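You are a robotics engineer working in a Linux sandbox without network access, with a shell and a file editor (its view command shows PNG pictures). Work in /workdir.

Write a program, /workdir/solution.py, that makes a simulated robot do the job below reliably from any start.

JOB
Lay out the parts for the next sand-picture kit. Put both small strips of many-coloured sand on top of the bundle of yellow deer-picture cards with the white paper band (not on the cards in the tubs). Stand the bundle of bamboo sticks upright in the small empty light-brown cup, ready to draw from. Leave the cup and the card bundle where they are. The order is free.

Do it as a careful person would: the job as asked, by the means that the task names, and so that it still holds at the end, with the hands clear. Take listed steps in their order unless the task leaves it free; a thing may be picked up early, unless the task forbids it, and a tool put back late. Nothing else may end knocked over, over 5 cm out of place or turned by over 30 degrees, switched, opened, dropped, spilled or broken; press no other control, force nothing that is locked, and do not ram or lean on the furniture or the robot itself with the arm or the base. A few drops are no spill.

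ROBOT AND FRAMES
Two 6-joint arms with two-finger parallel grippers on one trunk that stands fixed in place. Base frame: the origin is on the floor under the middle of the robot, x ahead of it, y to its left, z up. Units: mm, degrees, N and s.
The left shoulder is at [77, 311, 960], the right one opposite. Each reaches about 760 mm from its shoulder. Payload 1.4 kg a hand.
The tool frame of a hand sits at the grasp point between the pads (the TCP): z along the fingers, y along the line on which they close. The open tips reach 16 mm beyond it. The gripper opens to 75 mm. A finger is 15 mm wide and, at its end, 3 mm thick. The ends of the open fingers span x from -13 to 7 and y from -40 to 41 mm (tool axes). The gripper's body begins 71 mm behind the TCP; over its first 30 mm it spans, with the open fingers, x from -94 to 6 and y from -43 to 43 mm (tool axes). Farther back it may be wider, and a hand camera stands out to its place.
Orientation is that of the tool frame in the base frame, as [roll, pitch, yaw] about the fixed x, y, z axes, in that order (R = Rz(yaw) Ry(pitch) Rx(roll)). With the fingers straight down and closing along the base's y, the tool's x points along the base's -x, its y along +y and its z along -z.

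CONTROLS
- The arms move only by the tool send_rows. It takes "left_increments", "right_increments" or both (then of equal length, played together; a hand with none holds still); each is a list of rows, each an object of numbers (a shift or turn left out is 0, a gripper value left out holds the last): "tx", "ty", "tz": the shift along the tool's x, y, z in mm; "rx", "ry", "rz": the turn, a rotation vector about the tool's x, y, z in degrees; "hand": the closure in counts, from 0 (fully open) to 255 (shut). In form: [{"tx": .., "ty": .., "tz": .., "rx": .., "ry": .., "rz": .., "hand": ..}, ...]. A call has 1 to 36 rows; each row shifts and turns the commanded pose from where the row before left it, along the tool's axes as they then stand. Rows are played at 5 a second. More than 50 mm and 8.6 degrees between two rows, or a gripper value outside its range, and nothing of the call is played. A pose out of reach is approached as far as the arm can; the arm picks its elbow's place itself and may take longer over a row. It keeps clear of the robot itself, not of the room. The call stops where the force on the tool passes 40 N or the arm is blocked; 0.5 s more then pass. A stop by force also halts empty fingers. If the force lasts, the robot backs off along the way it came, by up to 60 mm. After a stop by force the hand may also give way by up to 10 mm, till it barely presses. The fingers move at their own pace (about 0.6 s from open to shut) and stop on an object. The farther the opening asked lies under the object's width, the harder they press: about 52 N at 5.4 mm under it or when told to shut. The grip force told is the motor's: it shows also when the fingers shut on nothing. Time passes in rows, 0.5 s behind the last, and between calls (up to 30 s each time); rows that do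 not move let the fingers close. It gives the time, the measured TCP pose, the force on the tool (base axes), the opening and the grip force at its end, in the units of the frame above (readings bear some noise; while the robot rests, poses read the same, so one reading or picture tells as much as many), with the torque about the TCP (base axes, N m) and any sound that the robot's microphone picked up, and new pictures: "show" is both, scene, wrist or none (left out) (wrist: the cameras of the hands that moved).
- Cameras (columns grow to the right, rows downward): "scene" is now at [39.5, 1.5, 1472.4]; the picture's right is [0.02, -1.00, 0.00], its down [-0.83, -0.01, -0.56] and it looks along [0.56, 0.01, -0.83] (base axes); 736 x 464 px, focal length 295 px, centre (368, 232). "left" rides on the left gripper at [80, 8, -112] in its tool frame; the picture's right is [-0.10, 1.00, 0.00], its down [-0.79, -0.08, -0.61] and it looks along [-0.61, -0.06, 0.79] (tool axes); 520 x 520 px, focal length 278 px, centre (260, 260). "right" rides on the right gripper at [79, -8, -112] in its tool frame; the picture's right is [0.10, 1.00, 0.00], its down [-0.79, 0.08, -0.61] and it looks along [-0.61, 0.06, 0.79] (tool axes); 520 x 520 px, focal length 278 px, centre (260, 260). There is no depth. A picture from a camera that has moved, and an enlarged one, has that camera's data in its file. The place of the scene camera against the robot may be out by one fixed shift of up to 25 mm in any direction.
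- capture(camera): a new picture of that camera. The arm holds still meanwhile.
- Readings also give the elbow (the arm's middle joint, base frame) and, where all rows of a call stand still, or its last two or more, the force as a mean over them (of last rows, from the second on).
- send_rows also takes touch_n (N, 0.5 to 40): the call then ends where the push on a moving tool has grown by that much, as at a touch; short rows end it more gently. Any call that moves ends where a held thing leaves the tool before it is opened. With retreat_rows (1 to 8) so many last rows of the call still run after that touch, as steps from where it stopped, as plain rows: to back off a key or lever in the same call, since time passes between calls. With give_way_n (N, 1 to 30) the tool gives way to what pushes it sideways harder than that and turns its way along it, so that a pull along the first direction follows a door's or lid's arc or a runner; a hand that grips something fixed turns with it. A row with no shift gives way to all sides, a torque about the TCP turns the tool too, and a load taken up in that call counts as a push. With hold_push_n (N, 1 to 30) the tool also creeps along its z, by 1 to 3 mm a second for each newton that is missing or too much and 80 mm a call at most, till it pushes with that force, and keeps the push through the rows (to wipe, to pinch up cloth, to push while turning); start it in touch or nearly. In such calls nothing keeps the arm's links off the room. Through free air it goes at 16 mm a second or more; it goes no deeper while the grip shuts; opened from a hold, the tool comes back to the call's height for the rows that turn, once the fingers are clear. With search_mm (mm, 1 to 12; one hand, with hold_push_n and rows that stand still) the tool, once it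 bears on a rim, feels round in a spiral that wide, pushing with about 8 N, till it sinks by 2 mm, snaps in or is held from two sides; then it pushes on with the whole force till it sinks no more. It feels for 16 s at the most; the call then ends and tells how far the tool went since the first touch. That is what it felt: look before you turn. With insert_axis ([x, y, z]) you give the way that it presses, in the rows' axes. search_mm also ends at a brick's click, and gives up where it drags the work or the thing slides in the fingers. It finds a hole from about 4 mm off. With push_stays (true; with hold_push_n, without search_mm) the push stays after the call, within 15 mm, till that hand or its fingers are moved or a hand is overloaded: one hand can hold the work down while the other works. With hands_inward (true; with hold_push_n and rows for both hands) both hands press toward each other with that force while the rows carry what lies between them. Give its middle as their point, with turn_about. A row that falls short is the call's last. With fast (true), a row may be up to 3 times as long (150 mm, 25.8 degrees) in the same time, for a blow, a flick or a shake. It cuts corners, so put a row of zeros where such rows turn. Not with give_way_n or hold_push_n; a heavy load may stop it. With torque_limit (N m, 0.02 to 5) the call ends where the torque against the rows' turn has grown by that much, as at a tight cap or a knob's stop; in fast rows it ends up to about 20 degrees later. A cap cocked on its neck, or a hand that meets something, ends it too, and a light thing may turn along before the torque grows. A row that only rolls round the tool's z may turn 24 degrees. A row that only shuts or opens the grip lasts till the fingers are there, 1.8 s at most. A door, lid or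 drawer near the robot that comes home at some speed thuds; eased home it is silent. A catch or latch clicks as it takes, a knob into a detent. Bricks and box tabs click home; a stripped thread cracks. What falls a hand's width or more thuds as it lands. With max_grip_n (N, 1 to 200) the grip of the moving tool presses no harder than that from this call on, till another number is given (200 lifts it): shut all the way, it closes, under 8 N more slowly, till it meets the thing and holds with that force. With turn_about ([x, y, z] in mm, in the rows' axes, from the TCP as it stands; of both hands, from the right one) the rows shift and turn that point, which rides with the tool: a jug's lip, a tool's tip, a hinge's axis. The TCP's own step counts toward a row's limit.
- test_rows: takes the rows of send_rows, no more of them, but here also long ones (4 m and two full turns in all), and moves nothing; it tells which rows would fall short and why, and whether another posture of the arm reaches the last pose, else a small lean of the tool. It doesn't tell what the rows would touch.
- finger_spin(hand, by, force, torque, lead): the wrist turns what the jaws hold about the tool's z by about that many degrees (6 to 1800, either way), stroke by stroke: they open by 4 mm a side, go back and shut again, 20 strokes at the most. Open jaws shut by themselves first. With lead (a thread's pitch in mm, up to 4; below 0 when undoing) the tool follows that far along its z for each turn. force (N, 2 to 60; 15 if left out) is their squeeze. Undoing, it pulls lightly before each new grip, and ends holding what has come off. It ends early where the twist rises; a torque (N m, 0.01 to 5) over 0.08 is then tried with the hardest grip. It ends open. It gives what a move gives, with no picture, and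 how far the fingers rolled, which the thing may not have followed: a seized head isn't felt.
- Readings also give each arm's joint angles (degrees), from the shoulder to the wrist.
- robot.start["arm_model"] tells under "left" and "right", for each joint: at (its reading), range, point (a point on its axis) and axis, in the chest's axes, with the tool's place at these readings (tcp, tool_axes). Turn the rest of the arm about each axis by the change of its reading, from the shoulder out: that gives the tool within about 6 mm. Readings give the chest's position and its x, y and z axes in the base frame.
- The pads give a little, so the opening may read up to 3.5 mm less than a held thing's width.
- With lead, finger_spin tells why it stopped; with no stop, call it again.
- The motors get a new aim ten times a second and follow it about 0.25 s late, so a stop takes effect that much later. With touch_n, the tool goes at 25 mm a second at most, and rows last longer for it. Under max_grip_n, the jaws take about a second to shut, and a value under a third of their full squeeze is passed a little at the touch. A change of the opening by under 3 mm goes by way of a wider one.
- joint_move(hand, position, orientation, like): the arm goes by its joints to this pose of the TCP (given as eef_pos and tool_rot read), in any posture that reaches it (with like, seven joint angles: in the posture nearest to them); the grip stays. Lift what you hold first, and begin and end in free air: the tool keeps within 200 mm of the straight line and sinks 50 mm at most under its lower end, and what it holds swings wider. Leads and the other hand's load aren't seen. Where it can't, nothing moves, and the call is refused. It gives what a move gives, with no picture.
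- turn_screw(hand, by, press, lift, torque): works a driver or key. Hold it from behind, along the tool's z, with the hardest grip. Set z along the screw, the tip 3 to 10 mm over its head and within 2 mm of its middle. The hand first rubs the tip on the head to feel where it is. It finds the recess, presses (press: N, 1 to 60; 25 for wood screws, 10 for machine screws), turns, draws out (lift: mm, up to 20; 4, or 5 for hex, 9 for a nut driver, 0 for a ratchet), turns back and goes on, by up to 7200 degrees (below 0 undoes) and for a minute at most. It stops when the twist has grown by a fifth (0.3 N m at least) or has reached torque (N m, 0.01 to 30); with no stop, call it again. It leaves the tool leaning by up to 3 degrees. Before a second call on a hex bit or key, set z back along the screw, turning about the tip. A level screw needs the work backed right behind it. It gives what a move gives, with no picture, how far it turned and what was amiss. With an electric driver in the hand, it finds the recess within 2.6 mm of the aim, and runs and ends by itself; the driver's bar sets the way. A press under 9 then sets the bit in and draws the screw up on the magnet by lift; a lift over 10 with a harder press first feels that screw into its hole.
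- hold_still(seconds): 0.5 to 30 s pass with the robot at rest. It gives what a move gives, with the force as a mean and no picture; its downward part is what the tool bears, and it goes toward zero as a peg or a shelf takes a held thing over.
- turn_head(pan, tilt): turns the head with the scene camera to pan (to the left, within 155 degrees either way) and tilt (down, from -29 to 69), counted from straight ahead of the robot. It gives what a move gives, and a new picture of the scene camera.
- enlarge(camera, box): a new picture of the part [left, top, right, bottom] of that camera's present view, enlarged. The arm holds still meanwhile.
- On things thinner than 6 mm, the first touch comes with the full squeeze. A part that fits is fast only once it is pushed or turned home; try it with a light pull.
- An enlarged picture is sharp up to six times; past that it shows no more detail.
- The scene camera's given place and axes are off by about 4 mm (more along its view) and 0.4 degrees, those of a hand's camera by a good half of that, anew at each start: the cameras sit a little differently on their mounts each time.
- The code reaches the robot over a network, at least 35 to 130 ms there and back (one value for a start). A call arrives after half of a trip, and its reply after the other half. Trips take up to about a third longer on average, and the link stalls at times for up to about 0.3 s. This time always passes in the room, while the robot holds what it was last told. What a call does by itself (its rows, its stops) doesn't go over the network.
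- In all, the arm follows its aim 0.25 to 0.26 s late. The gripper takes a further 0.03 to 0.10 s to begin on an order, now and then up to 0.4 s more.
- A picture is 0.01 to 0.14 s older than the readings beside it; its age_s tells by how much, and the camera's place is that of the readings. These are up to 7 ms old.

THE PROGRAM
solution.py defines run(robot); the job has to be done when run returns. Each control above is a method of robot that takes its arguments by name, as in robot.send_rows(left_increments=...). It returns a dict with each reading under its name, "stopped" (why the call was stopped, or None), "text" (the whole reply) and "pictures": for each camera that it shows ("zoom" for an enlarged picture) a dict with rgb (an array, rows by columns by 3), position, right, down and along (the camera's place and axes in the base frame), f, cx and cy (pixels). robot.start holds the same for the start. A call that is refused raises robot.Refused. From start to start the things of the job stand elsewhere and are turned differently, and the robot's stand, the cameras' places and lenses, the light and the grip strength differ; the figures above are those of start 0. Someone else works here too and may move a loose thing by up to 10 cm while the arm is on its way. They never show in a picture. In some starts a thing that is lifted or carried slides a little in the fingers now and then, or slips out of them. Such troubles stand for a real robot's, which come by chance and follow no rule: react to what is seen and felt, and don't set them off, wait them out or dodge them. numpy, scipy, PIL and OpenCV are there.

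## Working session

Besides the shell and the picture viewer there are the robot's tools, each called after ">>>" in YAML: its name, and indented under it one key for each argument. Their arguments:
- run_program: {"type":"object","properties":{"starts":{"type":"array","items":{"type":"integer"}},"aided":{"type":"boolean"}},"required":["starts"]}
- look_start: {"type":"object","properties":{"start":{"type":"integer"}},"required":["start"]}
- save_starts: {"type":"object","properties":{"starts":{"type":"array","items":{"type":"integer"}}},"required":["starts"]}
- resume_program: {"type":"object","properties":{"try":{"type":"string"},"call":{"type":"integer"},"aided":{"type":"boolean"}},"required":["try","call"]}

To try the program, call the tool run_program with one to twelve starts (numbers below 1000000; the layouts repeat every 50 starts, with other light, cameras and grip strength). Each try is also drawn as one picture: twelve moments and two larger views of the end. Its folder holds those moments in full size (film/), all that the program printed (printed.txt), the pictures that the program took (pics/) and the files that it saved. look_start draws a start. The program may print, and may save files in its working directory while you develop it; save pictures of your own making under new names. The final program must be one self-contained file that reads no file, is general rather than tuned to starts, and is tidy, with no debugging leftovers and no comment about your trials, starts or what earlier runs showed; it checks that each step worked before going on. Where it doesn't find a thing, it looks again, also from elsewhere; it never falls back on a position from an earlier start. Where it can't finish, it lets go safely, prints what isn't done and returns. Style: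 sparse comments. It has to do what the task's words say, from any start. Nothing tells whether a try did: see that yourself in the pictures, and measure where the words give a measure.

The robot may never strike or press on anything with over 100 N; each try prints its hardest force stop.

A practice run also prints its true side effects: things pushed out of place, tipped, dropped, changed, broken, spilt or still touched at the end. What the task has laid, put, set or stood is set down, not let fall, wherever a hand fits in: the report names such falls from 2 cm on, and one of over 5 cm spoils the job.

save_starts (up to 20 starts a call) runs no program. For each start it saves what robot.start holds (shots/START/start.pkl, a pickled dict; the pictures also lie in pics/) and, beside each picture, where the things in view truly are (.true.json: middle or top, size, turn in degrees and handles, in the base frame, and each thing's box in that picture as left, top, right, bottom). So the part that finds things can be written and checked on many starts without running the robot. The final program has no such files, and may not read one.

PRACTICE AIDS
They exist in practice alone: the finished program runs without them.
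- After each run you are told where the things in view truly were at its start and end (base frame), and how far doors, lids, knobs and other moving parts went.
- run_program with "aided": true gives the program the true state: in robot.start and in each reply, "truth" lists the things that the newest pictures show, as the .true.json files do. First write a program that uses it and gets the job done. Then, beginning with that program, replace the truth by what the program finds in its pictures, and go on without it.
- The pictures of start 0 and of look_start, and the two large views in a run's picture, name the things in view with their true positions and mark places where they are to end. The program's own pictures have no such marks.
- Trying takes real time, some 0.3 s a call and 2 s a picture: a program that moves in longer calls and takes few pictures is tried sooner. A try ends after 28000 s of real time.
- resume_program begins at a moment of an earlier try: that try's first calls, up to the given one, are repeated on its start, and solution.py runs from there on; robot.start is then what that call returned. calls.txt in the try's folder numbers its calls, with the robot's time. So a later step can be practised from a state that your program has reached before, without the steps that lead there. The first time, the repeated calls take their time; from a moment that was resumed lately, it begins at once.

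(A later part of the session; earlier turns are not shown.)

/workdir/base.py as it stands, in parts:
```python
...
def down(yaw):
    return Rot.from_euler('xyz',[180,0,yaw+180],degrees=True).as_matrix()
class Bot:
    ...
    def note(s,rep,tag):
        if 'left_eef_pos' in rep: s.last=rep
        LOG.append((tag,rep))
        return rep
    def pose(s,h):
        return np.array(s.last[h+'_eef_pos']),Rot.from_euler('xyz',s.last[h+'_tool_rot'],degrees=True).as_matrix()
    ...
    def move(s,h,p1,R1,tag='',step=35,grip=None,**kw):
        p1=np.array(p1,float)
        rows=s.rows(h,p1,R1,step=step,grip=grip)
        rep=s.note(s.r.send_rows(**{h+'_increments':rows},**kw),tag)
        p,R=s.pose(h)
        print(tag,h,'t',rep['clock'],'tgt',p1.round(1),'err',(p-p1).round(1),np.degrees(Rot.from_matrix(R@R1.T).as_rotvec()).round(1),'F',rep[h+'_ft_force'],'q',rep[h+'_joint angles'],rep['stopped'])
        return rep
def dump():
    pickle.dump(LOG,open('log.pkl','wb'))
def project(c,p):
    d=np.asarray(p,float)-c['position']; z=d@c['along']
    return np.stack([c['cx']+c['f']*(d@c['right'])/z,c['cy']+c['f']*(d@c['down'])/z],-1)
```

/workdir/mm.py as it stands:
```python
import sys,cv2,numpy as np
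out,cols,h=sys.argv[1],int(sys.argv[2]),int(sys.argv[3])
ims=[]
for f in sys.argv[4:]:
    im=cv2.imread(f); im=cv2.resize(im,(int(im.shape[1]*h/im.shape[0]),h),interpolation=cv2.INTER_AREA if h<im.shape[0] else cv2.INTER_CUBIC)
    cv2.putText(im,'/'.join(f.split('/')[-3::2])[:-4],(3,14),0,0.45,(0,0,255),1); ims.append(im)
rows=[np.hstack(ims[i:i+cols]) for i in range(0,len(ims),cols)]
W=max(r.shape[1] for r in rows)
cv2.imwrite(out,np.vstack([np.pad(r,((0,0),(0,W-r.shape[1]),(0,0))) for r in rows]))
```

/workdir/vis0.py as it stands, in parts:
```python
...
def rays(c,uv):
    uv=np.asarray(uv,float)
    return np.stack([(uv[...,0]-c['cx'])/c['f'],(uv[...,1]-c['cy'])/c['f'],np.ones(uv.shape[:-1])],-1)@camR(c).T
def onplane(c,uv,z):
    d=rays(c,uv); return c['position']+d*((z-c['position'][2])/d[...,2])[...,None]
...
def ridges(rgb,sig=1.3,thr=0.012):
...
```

View /workdir/v/m.png

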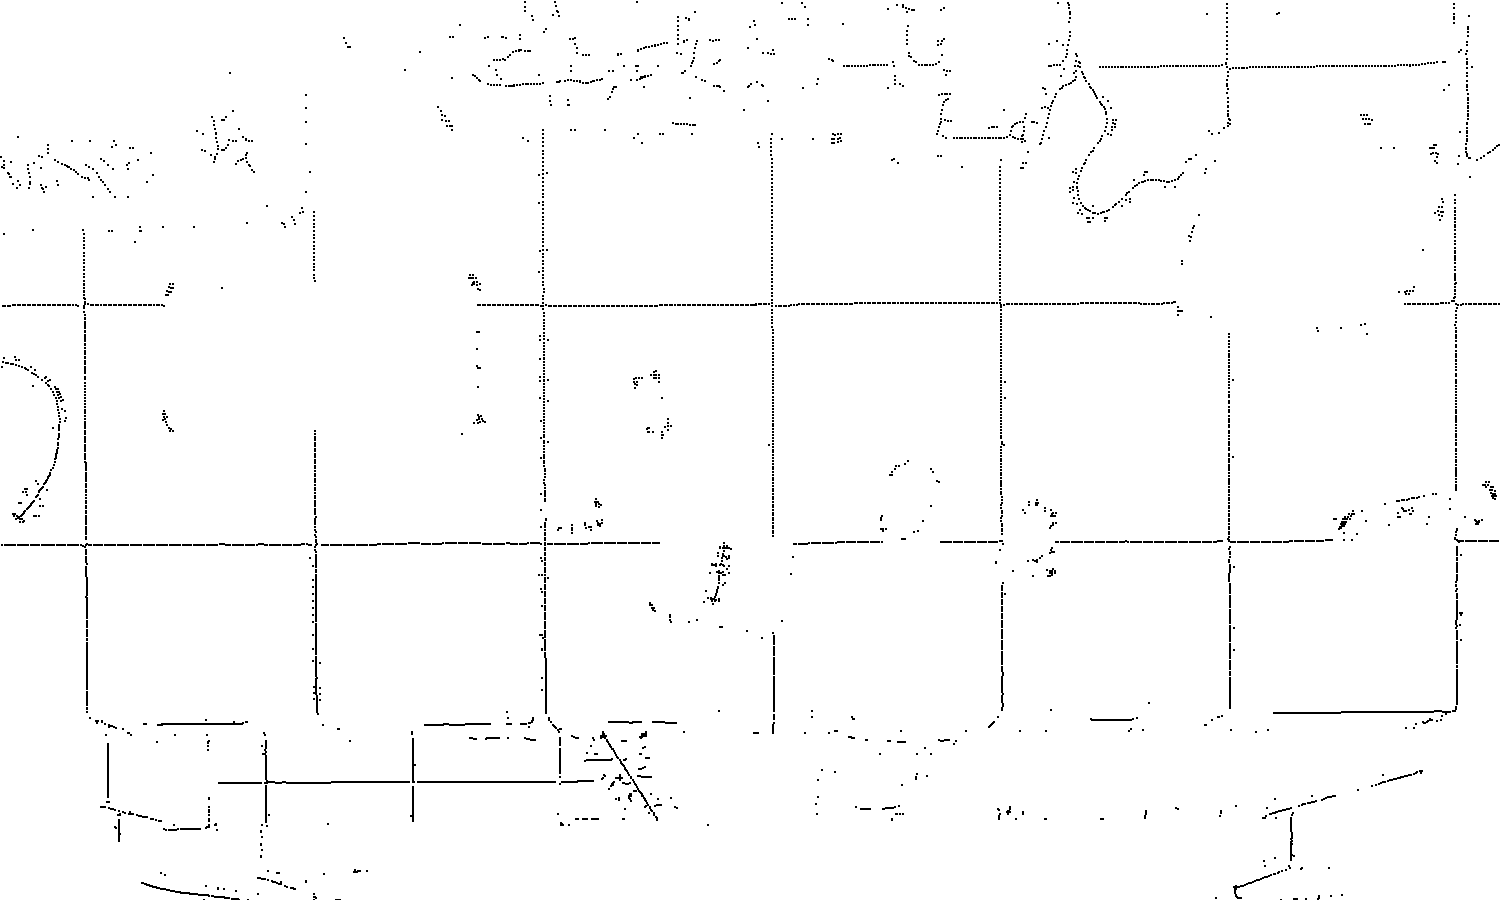

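```bash
cd /workdir; cat >> vis0.py <<'E'
def moved(c,rv,t,about=None):
    R=Rot.from_rotvec(rv).as_matrix(); o=c['position'] if about is None else about
    d=dict(c); d['position']=o+R@(c['position']-o)+t
    for k in('right','down','along'): d[k]=R@c[k]
    return d
def planepts(c,p,n,z=760):
    P=onplane(c,p,z)[:,:2]; T=onplane(c,p+0.5*n@[[0,1],[-1,0]],z)[:,:2]-P
    return P,np.arctan2(T[:,1],T[:,0]),rays(c,p)[:,2]<-0.15
def fit_grid(c):
    p,n=ridges(c['rgb'],1.0,0.008)
    P,a,ok=planepts(c,p,n)
    k=ok&(np.hypot(P[:,0]-450,P[:,1])<650)&(P[:,0]>200)
    p,n,P,a=p[k],n[k],P[k],a[k]
    ang=np.angle(np.exp(4j*a).sum())/4
    for _ in range(3):
        d=(a-ang+np.pi/4)%(np.pi/2)-np.pi/4; ang+=np.median(d[abs(d)<0.1])
    fam=np.rint((a-ang)/(np.pi/2)).astype(int)%2; k=abs(d)<0.1
    p,P,fam=p[k],P[k],fam[k]
    def coord(P,ang): 
        t=ang+np.pi/2*(1-fam); return P[:,0]*np.cos(t)+P[:,1]*np.sin(t)
    s=coord(P,ang); x=[ang]
    for f in(0,1):
        best=(0,)
        for pit in np.arange(180,300,1.0):
            h=np.bincount(((s[fam==f]%pit)/2).astype(int),minlength=int(pit/2)).astype(float)
            h=sum(np.roll(h,i)*w for i,w in((-2,.5),(-1,1),(0,1),(1,1),(2,.5)))
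            best=max(best,(h.max(),pit,h.argmax()*2+1))
        x+=best[1:]
    def res(x):
        cc=moved(c,[x[5],x[6],0],0); s=coord(onplane(cc,p,760),x[0])
        pit=np.where(fam==0,x[1],x[3]); ph=np.where(fam==0,x[2],x[4])
        return np.r_[(s-ph+pit/2)%pit-pit/2,np.degrees(x[5:])*2]
    x=np.array(x+[0,0],float)
    for fs in(4,1): x=least_squares(res,x,loss='arctan',f_scale=fs,x_scale=[.002,.3,1,.3,1,.002,.002]).x
    r=res(x)
    return x,(abs(r)<2).sum(),len(r),np.median(abs(r))
def register(c,g,tcp,verbose=False):
    p,n=ridges(c['rgb'],1.5,0.008)
    P,a,ok=planepts(c,p,n)
    d=(a-g[0]+np.pi/4)%(np.pi/2)-np.pi/4
    k=ok&(abs(d)<0.3)&(np.linalg.norm(P-c['position'][:2],axis=1)<600)
    p,a=p[k],a[k]; fam=np.rint((a-g[0])/(np.pi/2)).astype(int)%2
    t=g[0]+np.pi/2*(1-fam); N=np.stack([np.cos(t),np.sin(t),0*t],1)
    pit=np.where(fam==0,g[1],g[3]); ph=np.where(fam==0,g[2],g[4])
    def res(x):
        cc=moved(c,np.radians(x[:3]),x[3:],tcp); P=onplane(cc,p,760)
        e=((P*N).sum(1)-ph+pit/2)%pit-pit/2
        D=P-cc['position']; h=cc['position'][2]-760
        sc=c['f']/np.linalg.norm(D,axis=1)*h/np.hypot(h,(D*N).sum(1))
        return e*sc
    x=np.zeros(6)
    for fs in(30,15,8,4,2,1):
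        for it in range(4):
            r=res(x); J=np.stack([(res(x+np.eye(6)[i]*1e-3)-r)/1e-3 for i in range(6)],1)
            w=1/(1+(r/fs)**2)**2*(abs(J).max(1)<1e3)/fs**2*0.2; Pr=np.diag(1/np.array([3,3,3,6,6,6.])**2)
            H=J.T@(J*w[:,None])+Pr; x=x-np.linalg.solve(H,J.T@(w*r)+Pr@x)
    r=res(x)
    return x,(abs(r)<1.5).sum(),len(r),np.sqrt(np.diag(np.linalg.inv(H)))
E
cat > t2.py <<'E'
from vis0 import *
np.set_printoptions(precision=1,suppress=True,linewidth=200)
for run in('005_start0','005_start3'):
    L=pickle.load(open(f'runs/{run}/log.pkl','rb'))
    c=[r for t,r in L if t=='head'][0]['pictures']['scene']
    g,a,b,m=fit_grid(c); print(np.degrees(g[[0,5,6]]).round(2),g[1:5],a,b,m)
    for t,r in L:
        for h in('left','right'):
            if h in r.get('pictures',{}):
                tcp=np.array(r[h+'_eef_pos']); R=Rot.from_euler('xyz',r[h+'_tool_rot'],degrees=True).as_matrix()
                x,a,b,sd=register(r['pictures'][h],g,tcp)
                print(h[0],tcp.round(),np.array(r[h+'_joint angles'])[[0,1,3,4,5,6]].round(),'rot',x[:3],'tool',R.T@x[:3],'t',x[3:],a,b,sd[[0,5]])
E
python3 t2.py
```

```text
[0.1 0.2 0.3] [227.8  58.  237.2  23.4] 1222 1808 0.5165934817751463
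l [261. 467. 978.] [-34.   5. 100.  75.  91. -34.] rot [ 2.1  2.5 -1.3] tool [-2.1  2.5  1.3] t [11.6 25.3  7.1] 879 2889 [0.2 1.2]
r [ 305. -144.  984.] [28. 11. 91. 76. 90. 28.] rot [-3.   1.2 -0.2] tool [3.  1.2 0.2] t [-11.    8.6   7.3] 905 2590 [0.2 0.7]
r [ 409. -224.  961.] [12. 29. 72. 79. 90. -0.] rot [-3.   1.2 -0.7] tool [2.7 1.8 0.7] t [-11.5  14.1  -0.1] 1367 2157 [0.1 0.3]
r [ 408. -225.  899.] [12. 30. 85. 65. 90.  0.] rot [-3.1  1.2 -0.6] tool [2.7 1.8 0.6] t [-12.   14.    0.2] 1090 1903 [0.1 0.3]
r [ 409. -224.  849.] [12. 34. 91. 55. 90. -0.] rot [-3.1  1.2 -0.6] tool [2.8 1.9 0.6] t [-12.   13.4   0.4] 907 1708 [0.1 0.4]
r [ 466. -205.  960.] [13. 44. 47. 86. 90. -0.] rot [-3.1  1.  -0.8] tool [2.8 1.7 0.7] t [-11.6  14.1  -0.9] 1474 1847 [0.1 0.3]
r [ 481. -196.  944.] [14. 49. 43. 86. 90.  0.] rot [-3.   1.  -0.8] tool [2.7 1.7 0.7] t [-11.6  14.2  -1. ] 1479 1790 [0.1 0.3]
r [ 545. -171.  839.] [15. 72. 23. 79. 90. -0.] rot [-3.5  3.1 -1. ] tool [2.7 4.  0.7] t [-25.1  10.3 -12.8] 1110 1302 [0.1 0.7]
r [ 543. -167.  841.] [15. 72. 22. 80. 90.  7.] rot [-2.8  0.4 -0.8] tool [2.8 0.8 0.6] t [-17.2  14.   -3.6] 1215 1480 [0.1 0.6]
r [ 531. -170.  844.] [15. 70. 25. 81. 90.  8.] rot [-2.9  0.5 -0.7] tool [2.9 0.8 0.6] t [-15.3  14.3  -1.7] 1200 1458 [0.1 0.6]
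r [ 530. -172.  846.] [15. 70. 26. 81. 90.  6.] rot [-3.   0.9 -0.8] tool [2.9 1.4 0.7] t [-15.8  13.5  -3. ] 1134 1375 [0.1 0.6]
r [ 526. -173.  852.] [15. 68. 27. 82. 90. -2.] rot [-3.   0.8 -0.9] tool [2.7 1.6 0.8] t [-14.3  12.9  -2.5] 1211 1468 [0.1 0.6]
l [473. 308. 963.] [-1. 44. 47. 87. 90. -1.] rot [ 0.9 -3.  -1.2] tool [-0.9 -3.   1.3] t [-16.1  20.9  -1.2] 1568 1896 [0.1 0.3]
l [487. 307. 948.] [-1. 50. 41. 88. 90. -1.] rot [ 0.9 -3.1 -1.3] tool [-0.9 -3.1  1.3] t [-16.8  20.6  -1.4] 1600 1890 [0.1 0.3]
l [508. 305. 926.] [-0. 56. 35. 88. 90. -1.] rot [ 0.9 -3.1 -1.2] tool [-0.9 -3.1  1.3] t [-17.5  20.3  -1.4] 1578 1830 [0.1 0.3]
l [514. 284. 921.] [ 2. 58. 32. 88. 90. -0.] rot [ 0.8 -3.  -1.3] tool [-0.9 -3.   1.3] t [-18.2  20.   -1.6] 1389 1729 [0.1 0.3]
l [520. 265. 912.] [ 4. 60. 29. 88. 90.  0.] rot [ 0.7 -3.  -1.2] tool [-0.9 -2.9  1.3] t [-18.7  19.9  -1.5] 1363 1750 [0.1 0.3]
l [524. 246. 906.] [ 7. 62. 27. 87. 90.  1.] rot [ 0.7 -3.1 -1.2] tool [-0.9 -3.   1.2] t [-18.8  20.2  -0.1] 1412 1763 [0.1 0.4]
l [435.  95. 915.] [29. 51. 46. 84. 90.  0.] rot [ 0.3 -2.4 -1.5] tool [-1.4 -1.9  1.4] t [-19.8  15.9  -6.6] 1465 2448 [0.1 0.3]
l [437.  97. 859.] [28. 50. 61. 69. 90.  0.] rot [-0.3 -3.2 -1.5] tool [-1.3 -2.9  1.5] t [-15.7  14.2  -1.8] 1043 2066 [0.1 0.6]
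l [436.  98. 813.] [28. 53. 66. 61. 90. -0.] rot [-0.6 -2.8 -1.8] tool [-0.8 -2.7  1.8] t [-12.2  13.5  -4.5] 813 1678 [0.1 0.8]
l [436.  97. 914.] [28. 50. 48. 83. 90. -0.] rot [-0.2 -3.2 -1.3] tool [-1.4 -2.9  1.2] t [-15.1  15.6  -2.6] 1600 2518 [0.1 0.3]
l [436.  97. 915.] [28. 50. 47. 83. 90. -0.] rot [-0.2 -3.1 -1.2] tool [-1.3 -2.9  1.2] t [-15.2  15.7  -2.6] 1586 2502 [0.1 0.3]
l [436.  97. 915.] [28. 50. 47. 83. 90. -0.] rot [-0.2 -3.2 -1.2] tool [-1.3 -2.9  1.2] t [-15.2  15.6  -2.6] 1617 2613 [0.1 0.3]
l [436.  97. 915.] [28. 50. 47. 83. 90. -0.] rot [-0.2 -3.1 -1.2] tool [-1.3 -2.9  1.2] t [-15.2  15.7  -2.5] 1742 2739 [0.1 0.3]
[ 0.3 -0.2  0.1] [228.2 200.7 237.5 218.6] 1857 2479 0.23766644306823537
l [266. 459. 979.] [-32.   5.  99.  75.  90. -32.] rot [ 3.4 -3.2 -1.6] tool [-3.4 -3.3  1.6] t [-12.2  -4.4   0.6] 1024 2343 [0.1 0.6]
r [ 300. -145.  980.] [28. 11. 92. 76. 90. 28.] rot [ 1.9  0.  -0.1] tool [-1.9  0.   0. ] t [ -2.  -13.3  -1.4] 976 2288 [0.1 0.6]
r [ 447. -251.  963.] [ 7. 38. 58. 84. 90. -0.] rot [ 2.6 -0.7 -0.2] tool [-2.5 -1.1  0.2] t [  0.8 -15.2  -0.1] 1462 1836 [0.1 0.3]
r [ 443. -251.  896.] [ 7. 38. 73. 70. 90. -0.] rot [ 2.5 -0.6 -0.3] tool [-2.4 -1.   0.3] t [  0.4 -15.6  -0.5] 1295 1629 [0.1 0.4]
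r [ 445. -249.  851.] [ 8. 40. 80. 60. 90.  0.] rot [ 2.6 -0.7 -0.1] tool [-2.5 -1.1  0.2] t [  0.8 -16.    0.1] 1117 1461 [0.1 0.5]
r [ 460. -205.  957.] [13. 45. 48. 87. 90.  0.] rot [ 2.5 -0.5 -0.1] tool [-2.3 -1.   0.1] t [  0.  -14.9  -0.9] 1120 1539 [0.1 0.4]
r [ 484. -140.  898.] [21. 60. 32. 87. 90.  0.] rot [ 2.3 -0.1 -0.1] tool [-2.1 -0.8  0.1] t [  0.3 -14.4  -1.8] 1252 1723 [0.1 0.3]
r [ 481. -140.  828.] [21. 60. 50. 72. 90. -0.] rot [ 2.3  0.  -0.1] tool [-2.2 -0.8  0.1] t [ -0.  -14.8  -2.4] 998 1448 [0.1 0.3]
r [ 487. -138.  898.] [15. 47. 56. 76. 90. 74.] rot [ 2.  -0.1  0.2] tool [-1.1  1.6 -0.2] t [ -2.4 -17.2   0.4] 1253 1471 [0.1 0.3]
r [ 485. -143.  910.] [17. 53. 43. 82. 90. 37.] rot [ 2.  -0.2 -0.2] tool [-2.   0.5  0.2] t [  0.5 -17.6   0. ] 1322 1591 [0.1 0.3]
r [ 484. -140.  889.] [ 24.  58.  40.  84.  90. -37.] rot [ 2.4  0.3 -0.4] tool [-1.4 -2.   0.3] t [ -1.2 -13.5  -3.9] 1057 1411 [0.1 0.4]
r [ 486. -140.  901.] [ 26.  47.  57.  76.  90. -75.] rot [ 2.2  0.5 -0.2] tool [-0.  -2.3  0.2] t [ -3.7 -12.1  -3.2] 946 1572 [0.1 0.5]
l [494. 189. 921.] [14. 56. 34. 88. 90. -0.] rot [ 0.2 -6.3 -1.4] tool [-1.7 -6.   1.4] t [ -3.6 -17.8   7.6] 1209 1619 [0.1 0.5]
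l [488. 190. 857.] [14. 55. 52. 74. 90. -0.] rot [ 0.5 -5.1 -1.6] tool [-1.8 -4.8  1.6] t [ -7.  -17.2   2.1] 1226 1569 [0.1 0.5]
l [488. 190. 811.] [14. 57. 60. 64. 90.  0.] rot [ 0.5 -5.  -1.5] tool [-1.7 -4.8  1.5] t [ -6.5 -17.3   2.2] 1063 1381 [0.1 0.5]
l [489. 189. 912.] [14. 58. 35. 88. 90.  0.] rot [ 0.6 -5.  -1.5] tool [-1.8 -4.7  1.5] t [ -9.3 -15.8   1. ] 1262 1632 [0.1 0.6]
l [494. 184. 913.] [15. 58. 33. 88. 90.  0.] rot [ 0.5 -5.  -1.5] tool [-1.8 -4.7  1.5] t [-10.1 -16.2   1.4] 1218 1585 [0.1 0.6]
l [504. 174. 897.] [16. 64. 26. 89. 90.  0.] rot [ 0.1 -6.3 -1.5] tool [-1.7 -6.   1.5] t [ -7.2 -17.1   6.5] 1131 1539 [0.1 0.5]
l [419.  42. 921.] [36. 56. 36. 88. 90.  0.] rot [-1.1 -5.  -1.6] tool [-2.  -4.7  1.6] t [ -8.  -22.4   1.2] 1344 2142 [0.1 0.3]
l [421.  42. 860.] [36. 55. 52. 73. 90.  0.] rot [-1.2 -5.  -1.5] tool [-2.  -4.8  1.5] t [ -6.4 -23.2   1.9] 1012 1550 [0.1 0.6]
l [419.  42. 815.] [36. 56. 59. 64. 90.  0.] rot [-1.1 -5.2 -1.6] tool [-2.1 -4.9  1.6] t [ -6.  -23.7   2.1] 802 1168 [0.1 0.6]
l [418.  45. 908.] [36. 57. 37. 88. 90. -0.] rot [-1.1 -5.  -1.8] tool [-2.1 -4.7  1.7] t [ -8.  -23.7   0.7] 1149 1798 [0.1 0.3]
l [418.  45. 908.] [36. 57. 36. 88. 90.  0.] rot [-1.1 -5.1 -1.8] tool [-2.1 -4.8  1.7] t [ -8.4 -23.6   0.8] 1131 1841 [0.1 0.3]
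l [418.  45. 909.] [36. 57. 36. 88. 90.  0.] rot [-1.1 -5.1 -1.8] tool [-2.1 -4.8  1.7] t [ -8.3 -23.7   0.7] 1324 2013 [0.1 0.3]
l [418.  44. 909.] [36. 58. 36. 88. 90.  0.] rot [-1.1 -5.1 -1.8] tool [-2.1 -4.8  1.7] t [ -8.4 -23.4   0.6] 1555 2291 [0.1 0.3]
```

```bash
cd /workdir; cat > e3.py <<'E'
def run(robot):
    b=Bot(robot)
    b.move('left',[150,520,1000],down(70),'parkL')
    rep=b.note(robot.turn_head(pan=0,tilt=56),'head'); cam=rep['pictures']['scene']
    def shot(tag):
        p,R=b.pose('right'); cx,cy=project(cam,p+R@[0,0,-70])
        b.note(robot.enlarge(camera='scene',box=[int(cx-110),int(cy-70),int(cx+110),int(cy+70)]),tag)
    P=np.array([430,20,1000.])
    y=P-cam['position']; y/=np.linalg.norm(y)
    z=np.array([0,1.,0]); z-=y*(z@y); z/=np.linalg.norm(z)
    P=P+z*70
    for tag,R in (('side',np.stack([np.cross(-y,z),-y,z],1)),('side2',np.stack([np.cross(y,z),y,z],1)),('front',np.stack([y,np.cross(z,y),z],1))):
        try:
            rep=b.note(robot.joint_move(hand='right',position=P.tolist(),orientation=Rot.from_matrix(R).as_euler('xyz',degrees=True).tolist()),tag); print(tag,rep['text'][:200],rep['right_joint angles'],rep['right_eef_pos'])
            shot(tag)
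        except robot.Refused as e: print(tag,e)
    b.note(robot.turn_head(pan=0,tilt=69),'head')
    b.move('left',[150,560,920],down(0),'pl',show='wrist')
    b.move('left',[280,470,880],down(-90),'pl',show='wrist')
    for tgt in ([130,470,800],[200,350,800],[600,300,900]):
        rows=b.rows('left',np.array(tgt,float),down(0))
        rep=robot.test_rows(left_increments=rows); print(rep.keys(),rep['text'])
    dump()
E
cat base.py e3.py > solution.py; python3 - <<'E'
import pickle,numpy as np
for s in (0,1,2):
  m=pickle.load(open(f'/workdir/shots/{s}/start.pkl','rb'))['arm_model']
  for h in('left','right'):
    a=m[h]; P=np.array(a['point']); A=np.array(a['axis']); T=np.array(a['tool_axes']); t=np.array(a['tcp']); q=a['at']
    n=A[1]; inpl=lambda v:v-n*(v@n)
    r=np.cross(n,[0,0,1])
    u=P[3]-P[1]; f=P[4]-P[3]
    W=P[6]+A[6]*((P[5]-P[6])@A[6])
    print(h,'r2',(P[1]-P[0])@r,'L1',np.linalg.norm(inpl(u)).round(1),'L2',np.linalg.norm(inpl(f)).round(1),'a1',(np.degrees(np.arctan2(u@r,u[2]))-q[1]).round(2),'a2',(np.degrees(np.arctan2(f@r,f[2]))-q[1]-q[3]).round(2),'d5',np.linalg.norm(W-P[4]).round(1),'W',(T@(W-t)).round(1),'lat',((W-P[0])@n).round(1))
E
```

```text
left r2 20.02617999999999 L1 264.0 L2 252.3 a1 0.0 a2 -13.77 d5 74.1 W [ -43.9   -0.  -166.3] lat 0.0
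right r2 20.047840000000004 L1 264.0 L2 252.2 a1 -0.01 a2 -13.75 d5 73.9 W [ -44.     0.  -166.3] lat 0.0
left r2 20.0 L1 264.0 L2 252.2 a1 0.0 a2 -13.77 d5 74.0 W [-4.400e+01  1.000e-01 -1.663e+02] lat 0.0
right r2 20.02112000000002 L1 263.9 L2 252.3 a1 -0.0 a2 -13.75 d5 74.0 W [-4.390e+01 -1.000e-01 -1.663e+02] lat 0.0
left r2 19.98096 L1 264.0 L2 252.3 a1 0.01 a2 -13.77 d5 74.0 W [ -44.    -0.  -166.3] lat -0.0
right r2 20.00927 L1 264.0 L2 252.2 a1 0.0 a2 -13.77 d5 74.1 W [ -44.1   -0.  -166.3] lat 0.1
```

>>> run_program:
  starts: [0]
  aided: true

```text
start 0: the program ran to its end; ended at 14 s after 13 calls; force stops 0; side effects: none; picture: runs/006_start0/film.png
truly, at the start (base frame, mm): sand strip middle [635.0, 292.0, 763.0], turned -120.0 degrees; card bundle middle [438.0, 96.0, 770.0], turned -102.0 degrees; sand strip middle [612.0, 49.0, 763.0], turned -66.0 degrees; stick bundle middle [409.0, -224.0, 792.0], turned 177.0 degrees; stick cup top [535.0, -171.0, 764.0], turned -93.0 degrees; stick cup middle [535.0, -171.0, 784.0], turned -93.0 degrees
truly, at the end (base frame, mm): sand strip middle [635.0, 292.0, 763.0], turned -120.0 degrees; card bundle middle [438.0, 96.0, 770.0], turned -102.0 degrees; sand strip middle [612.0, 49.0, 763.0], turned -66.0 degrees; stick bundle middle [409.0, -224.0, 792.0], turned 177.0 degrees; stick cup middle [535.0, -171.0, 784.0], turned -93.0 degrees; green mat middle [698.0, 486.0, 761.0]
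parkL left t 2.5 tgt [ 150.  520. 1000.] err [-1.4 -0.9 -0.3] [ 0.3 -0.  -0.3] F [1.5, -0.2, -0.7] q [-68.2, 1.7, 0.0, 98.4, 79.7, 90.1, 1.5] None
side clock: 5.3
left_eef_pos: [148.6, 519.2, 999.7]
left_tool_rot: [179.9, 0.2, -110.3]
left_ft_force: [0.2, -1.5, -1.7]
left_wrist_torque: [0.06, 0.0, -0.02]
left_opening: 74.8
left_grip_force: 0.1
left_j [28.7, 37.5, 0.0, 100.4, -52.1, 28.2, 53.0] [431.1, 89.5, 1010.2]
side2 it found no way there; nothing moved
front clock: 7.0
left_eef_pos: [148.6, 519.2, 999.8]
left_tool_rot: [179.9, 0.3, -110.3]
left_ft_force: [-0.6, -1.6, -1.8]
left_wrist_torque: [0.05, 0.04, -0.02]
left_opening: 74.8
left_grip_force: 0.1
left [32.7, 28.8, 0.0, 115.9, -57.1, 31.5, -36.9] [430.4, 89.9, 998.0]
pl left t 10.9 tgt [150. 560. 920.] err [1.  1.8 3.6] [ 0.3 -0.1  1. ] F [0.7, 1.7, 2.2] q [-62.8, 6.2, 0.0, 111.0, 62.5, 90.0, -61.8] None
pl left t 14.0 tgt [280. 470. 880.] err [-5.  -1.3  0.2] [-0.6  0.2  3. ] F [-1.0, 1.0, 1.1] q [-30.2, 0.5, 0.0, 127.4, 52.6, 89.5, -117.2] None
dict_keys(['stopped', 'text', 'left hand would fall short', 'truth', 'pictures']) left hand would fall short: row 7, 8, 9, 10, 11 (row 7: the arm would meet the robot's body; short by 14.0 mm and 8.0 degrees; no clear posture reaches the last pose from here)
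dict_keys(['stopped', 'text', 'every row is in reach', 'truth', 'pictures']) every row is in reach
dict_keys(['stopped', 'text', 'left hand would fall short', 'truth', 'pictures']) left hand would fall short: row 9, 10, 11 (row 9: joint 4 at its end (1 is at the shoulder); short by 21.0 mm and 5.0 degrees; no clear posture reaches the last pose from here; it does with the tool turned by [21.0, -21.0, 0.0] degrees about the base axes)
```

```bash
cd /workdir; cat > t3.py <<'E'
from vis0 import *
L=pickle.load(open('runs/006_start0/log.pkl','rb'))
out=[]
for i,(t,r) in enumerate(L):
    if 'zoom' in r.get('pictures',{}):
        c=r['pictures']['zoom']; s=L[i-1][1]
        p=np.array(s['right_eef_pos']); R=Rot.from_euler('xyz',s['right_tool_rot'],degrees=True).as_matrix()
        a,z=np.meshgrid(np.arange(-130,130,1/3),np.arange(-200,50,1/3))
        Q=np.stack([a,0*a,z],-1) if t=='side' else np.stack([0*a-20,a,z],-1)
        uv=project(c,p+Q@R.T).astype(np.float32)
        im=cv2.remap(c['rgb'],uv[...,0],uv[...,1],cv2.INTER_CUBIC); im=(255*(im/255.)**0.6).astype(np.uint8)
        for v in range(-120,130,20):
            cv2.line(im,((v+130)*3,0),((v+130)*3,750),(255,120,120),1); cv2.putText(im,str(v),((v+130)*3,10),0,.4,(255,0,0))
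        for v in range(-200,50,20):
            cv2.line(im,(0,(v+200)*3),(780,(v+200)*3),(255,120,120),1); cv2.putText(im,str(v),(0,(v+200)*3),0,.4,(255,0,0))
        out.append(im)
cv2.imwrite('v/m.png',np.hstack(out)[...,::-1])
E
python3 t3.py; ls runs/006_start0/pics/*.png;  python3 mm.py v/m2.png 3 400 $(ls runs/006_start0/pics/*_scene.png | tail -1) $(ls runs/006_start0/pics/*_left.png | tail -2)
```

```text
runs/006_start0/pics/000_left.png
runs/006_start0/pics/000_right.png
runs/006_start0/pics/000_scene.png
runs/006_start0/pics/002_scene.png
runs/006_start0/pics/004_zoom.png
runs/006_start0/pics/007_zoom.png
runs/006_start0/pics/008_scene.png
runs/006_start0/pics/009_left.png
runs/006_start0/pics/010_left.png
```

View /workdir/v/m.png

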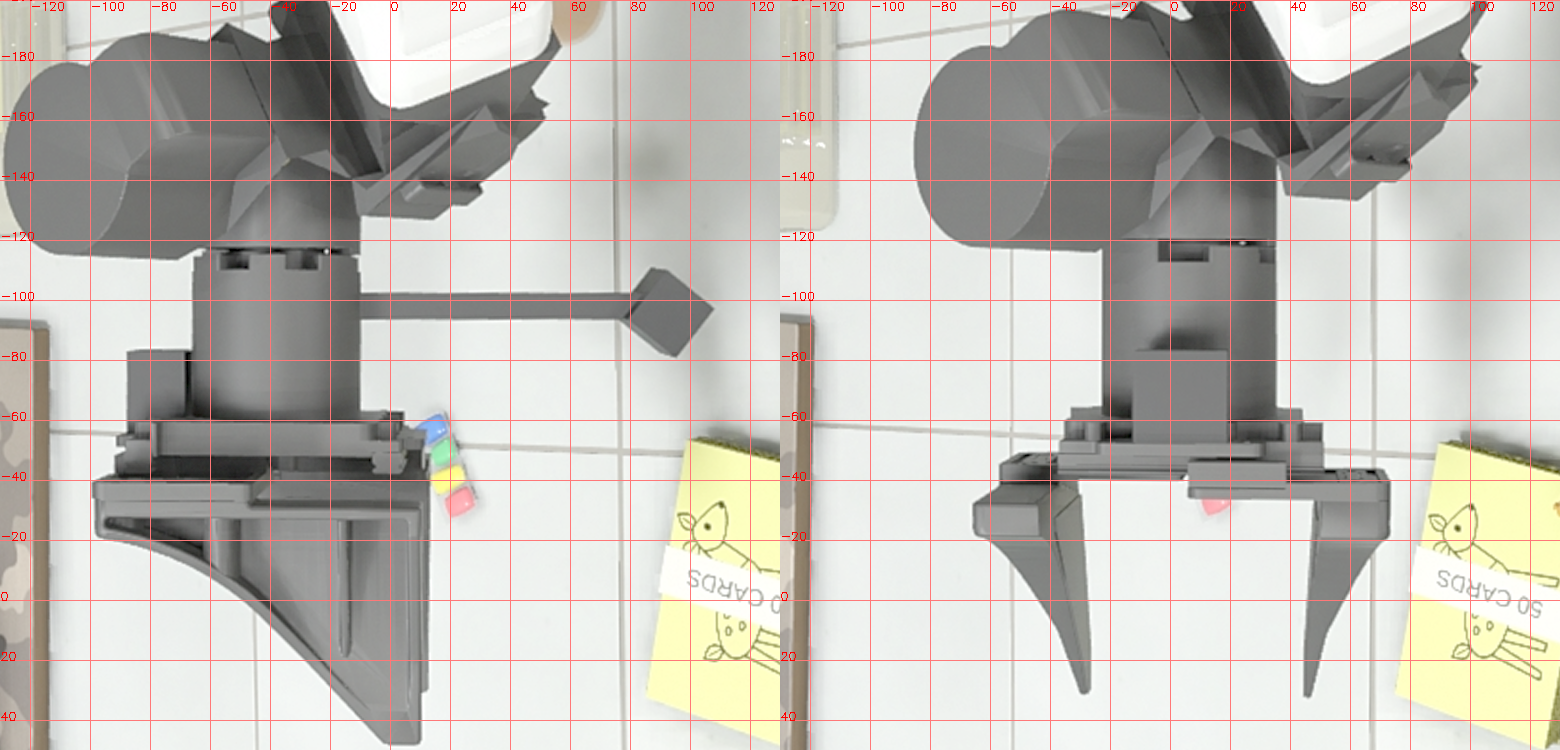

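View /workdir/v/m2.png

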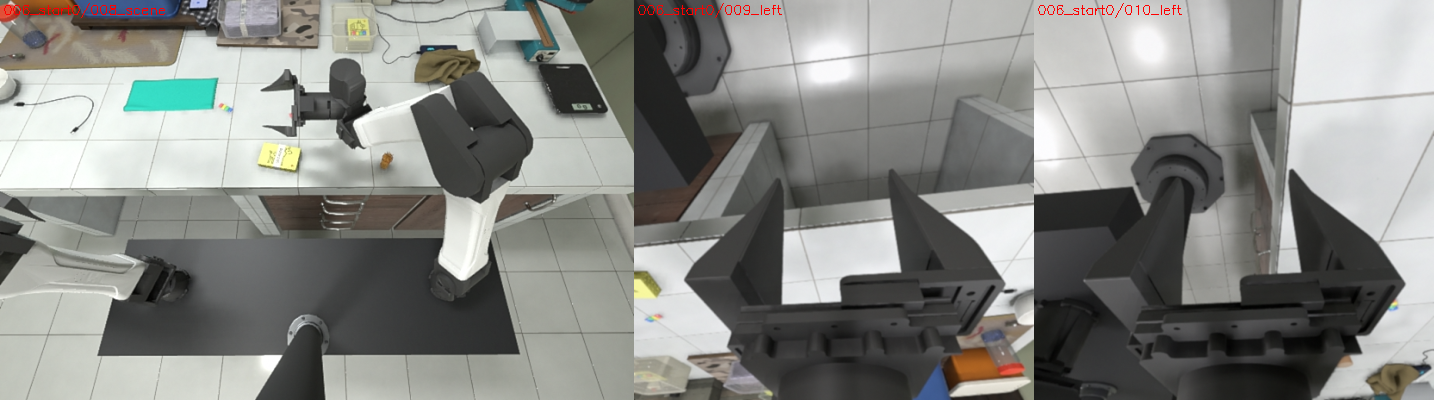

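```bash
cd /workdir; cat > kin.py <<'E'
import numpy as np, cv2, pickle
from scipy.spatial.transform import Rotation
SHOULDER = {"left": np.array([60.0, 300.0, 960.0]), "right": np.array([60.0, -300.0, 960.0])}
UPPER, FORE, BEND, WRIST = 264.0, 252.25, 13.76, 74.0
TOOL = np.array([44.0, 0.0, 166.3])
def rot(axis, deg):
    c, s = np.cos(np.radians(deg)), np.sin(np.radians(deg))
    i, j = (axis + 1) % 3, (axis + 2) % 3
    R = np.eye(3)
    R[i, i] = R[j, j] = c
    R[j, i], R[i, j] = s, -s
    return R
def forward(side, q):
    a = np.radians([q[1], q[1] + q[2] - BEND, q[1] + q[2] + q[3]])
    links = np.array([UPPER, FORE, WRIST])
    swing = rot(2, q[0])
    R = swing @ rot(1, np.degrees(a[2])) @ rot(0, q[4]) @ rot(2, q[5])
    return SHOULDER[side] + swing @ [20 + links @ np.sin(a), 0, links @ np.cos(a)] + R @ TOOL, R
def inverse(side, p, R):
    w = p - R @ TOOL - SHOULDER[side]
    swing = np.degrees(np.arctan2(w[1], w[0]))
    M = rot(2, -swing) @ R
    pitch = np.arctan2(M[0, 2], M[2, 2]) % (2 * np.pi)
    r, z = np.hypot(w[0], w[1]) - 20 - WRIST * np.sin(pitch), w[2] - WRIST * np.cos(pitch)
    c = (r * r + z * z - UPPER ** 2 - FORE ** 2) / (2 * UPPER * FORE)
    if abs(c) > 1:
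        return None
    e = np.arccos(c)
    a = np.arctan2(r, z) - np.arctan2(FORE * np.sin(e), UPPER + FORE * np.cos(e))
    a, e, pitch, side_tilt, roll = np.degrees([a, e, pitch, -np.arcsin(M[1, 2]), np.arctan2(M[1, 0], M[1, 1])])
    return np.array([swing, a, e + BEND, pitch - a - e - BEND, side_tilt, roll])
def aim(heading, lean):
    return rot(2, heading) @ rot(1, 180 - lean)
def reading(rep, side):
    return np.array(rep[side + "_eef_pos"]), Rotation.from_euler("xyz", rep[side + "_tool_rot"], degrees=True).as_matrix()
def increments(poses):
    rows = []
    for (p0, R0), (p1, R1) in zip(poses, poses[1:]):
        v = [*(R0.T @ (p1 - p0)), *Rotation.from_matrix(R0.T @ R1).as_rotvec(degrees=True)]
        rows.append(dict(zip(("tx", "ty", "tz", "rx", "ry", "rz"), map(float, v))))
    return rows
E
cat > e4.py <<'E'
LOG=[]
def run(robot):
    rep=robot.start; LOG.append(('start',rep))
    rows={}
    for side,s in(('left',1),('right',-1)):
        q0=inverse(side,*reading(rep,side)); q1=np.array([95*s,-10,100,80,0,0.])
        rows[side+'_increments']=increments([forward(side,q0+(q1-q0)*t) for t in np.linspace(0,1,22)])
    rep=robot.send_rows(**rows); LOG.append(('park',rep))
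    rep=robot.turn_head(pan=0,tilt=62); LOG.append(('head',rep))
    for y in(0,232):
        for x in(0,368):
            LOG.append(('zoom',robot.enlarge(camera='scene',box=[x,y,x+368,y+232])))
    pickle.dump(LOG,open('log.pkl','wb'))
E
cat kin.py e4.py > solution.py; python3 - <<'E'
from kin import *
for s in (0,1,5):
    st=pickle.load(open(f'shots/{s}/start.pkl','rb'))
    for h in('left','right'):
        q=inverse(h,*reading(st,h)); print(q.round(1),st[h+'_joint angles'],(forward(h,q)[0]-reading(st,h)[0]).round(2))
E
```

```text
[34.   5.  99.9 74.8 -0.7 33.7] [-34.0, 4.9, 0.0, 99.8, 74.9, 90.7, -33.7] [ 0.  0. -0.]
[28.5 11.2 91.3 76.4  0.1 28.5] [28.5, 11.2, 0.0, 91.2, 76.4, 90.0, 28.5] [0. 0. 0.]
[  0.1  -6.7 100.   86.8   0.3   0.6] [-0.1, -6.7, 0.0, 100.0, 86.8, 89.7, -0.7] [-0.  0.  0.]
[53.6 36.8 55.3 87.5  0.3 53.4] [53.6, 36.8, 0.0, 55.3, 87.5, 90.3, 53.4] [ 0.  0. -0.]
[ 5.3  5.9 89.3 84.8 -0.3  5.8] [-5.3, 5.9, 0.0, 89.3, 84.8, 90.3, -5.7] [0. 0. 0.]
[50.  29.  68.  83.  -0.3 49.8] [50.0, 29.0, 0.0, 67.9, 83.0, 89.6, 49.8] [ 0. -0.  0.]
```

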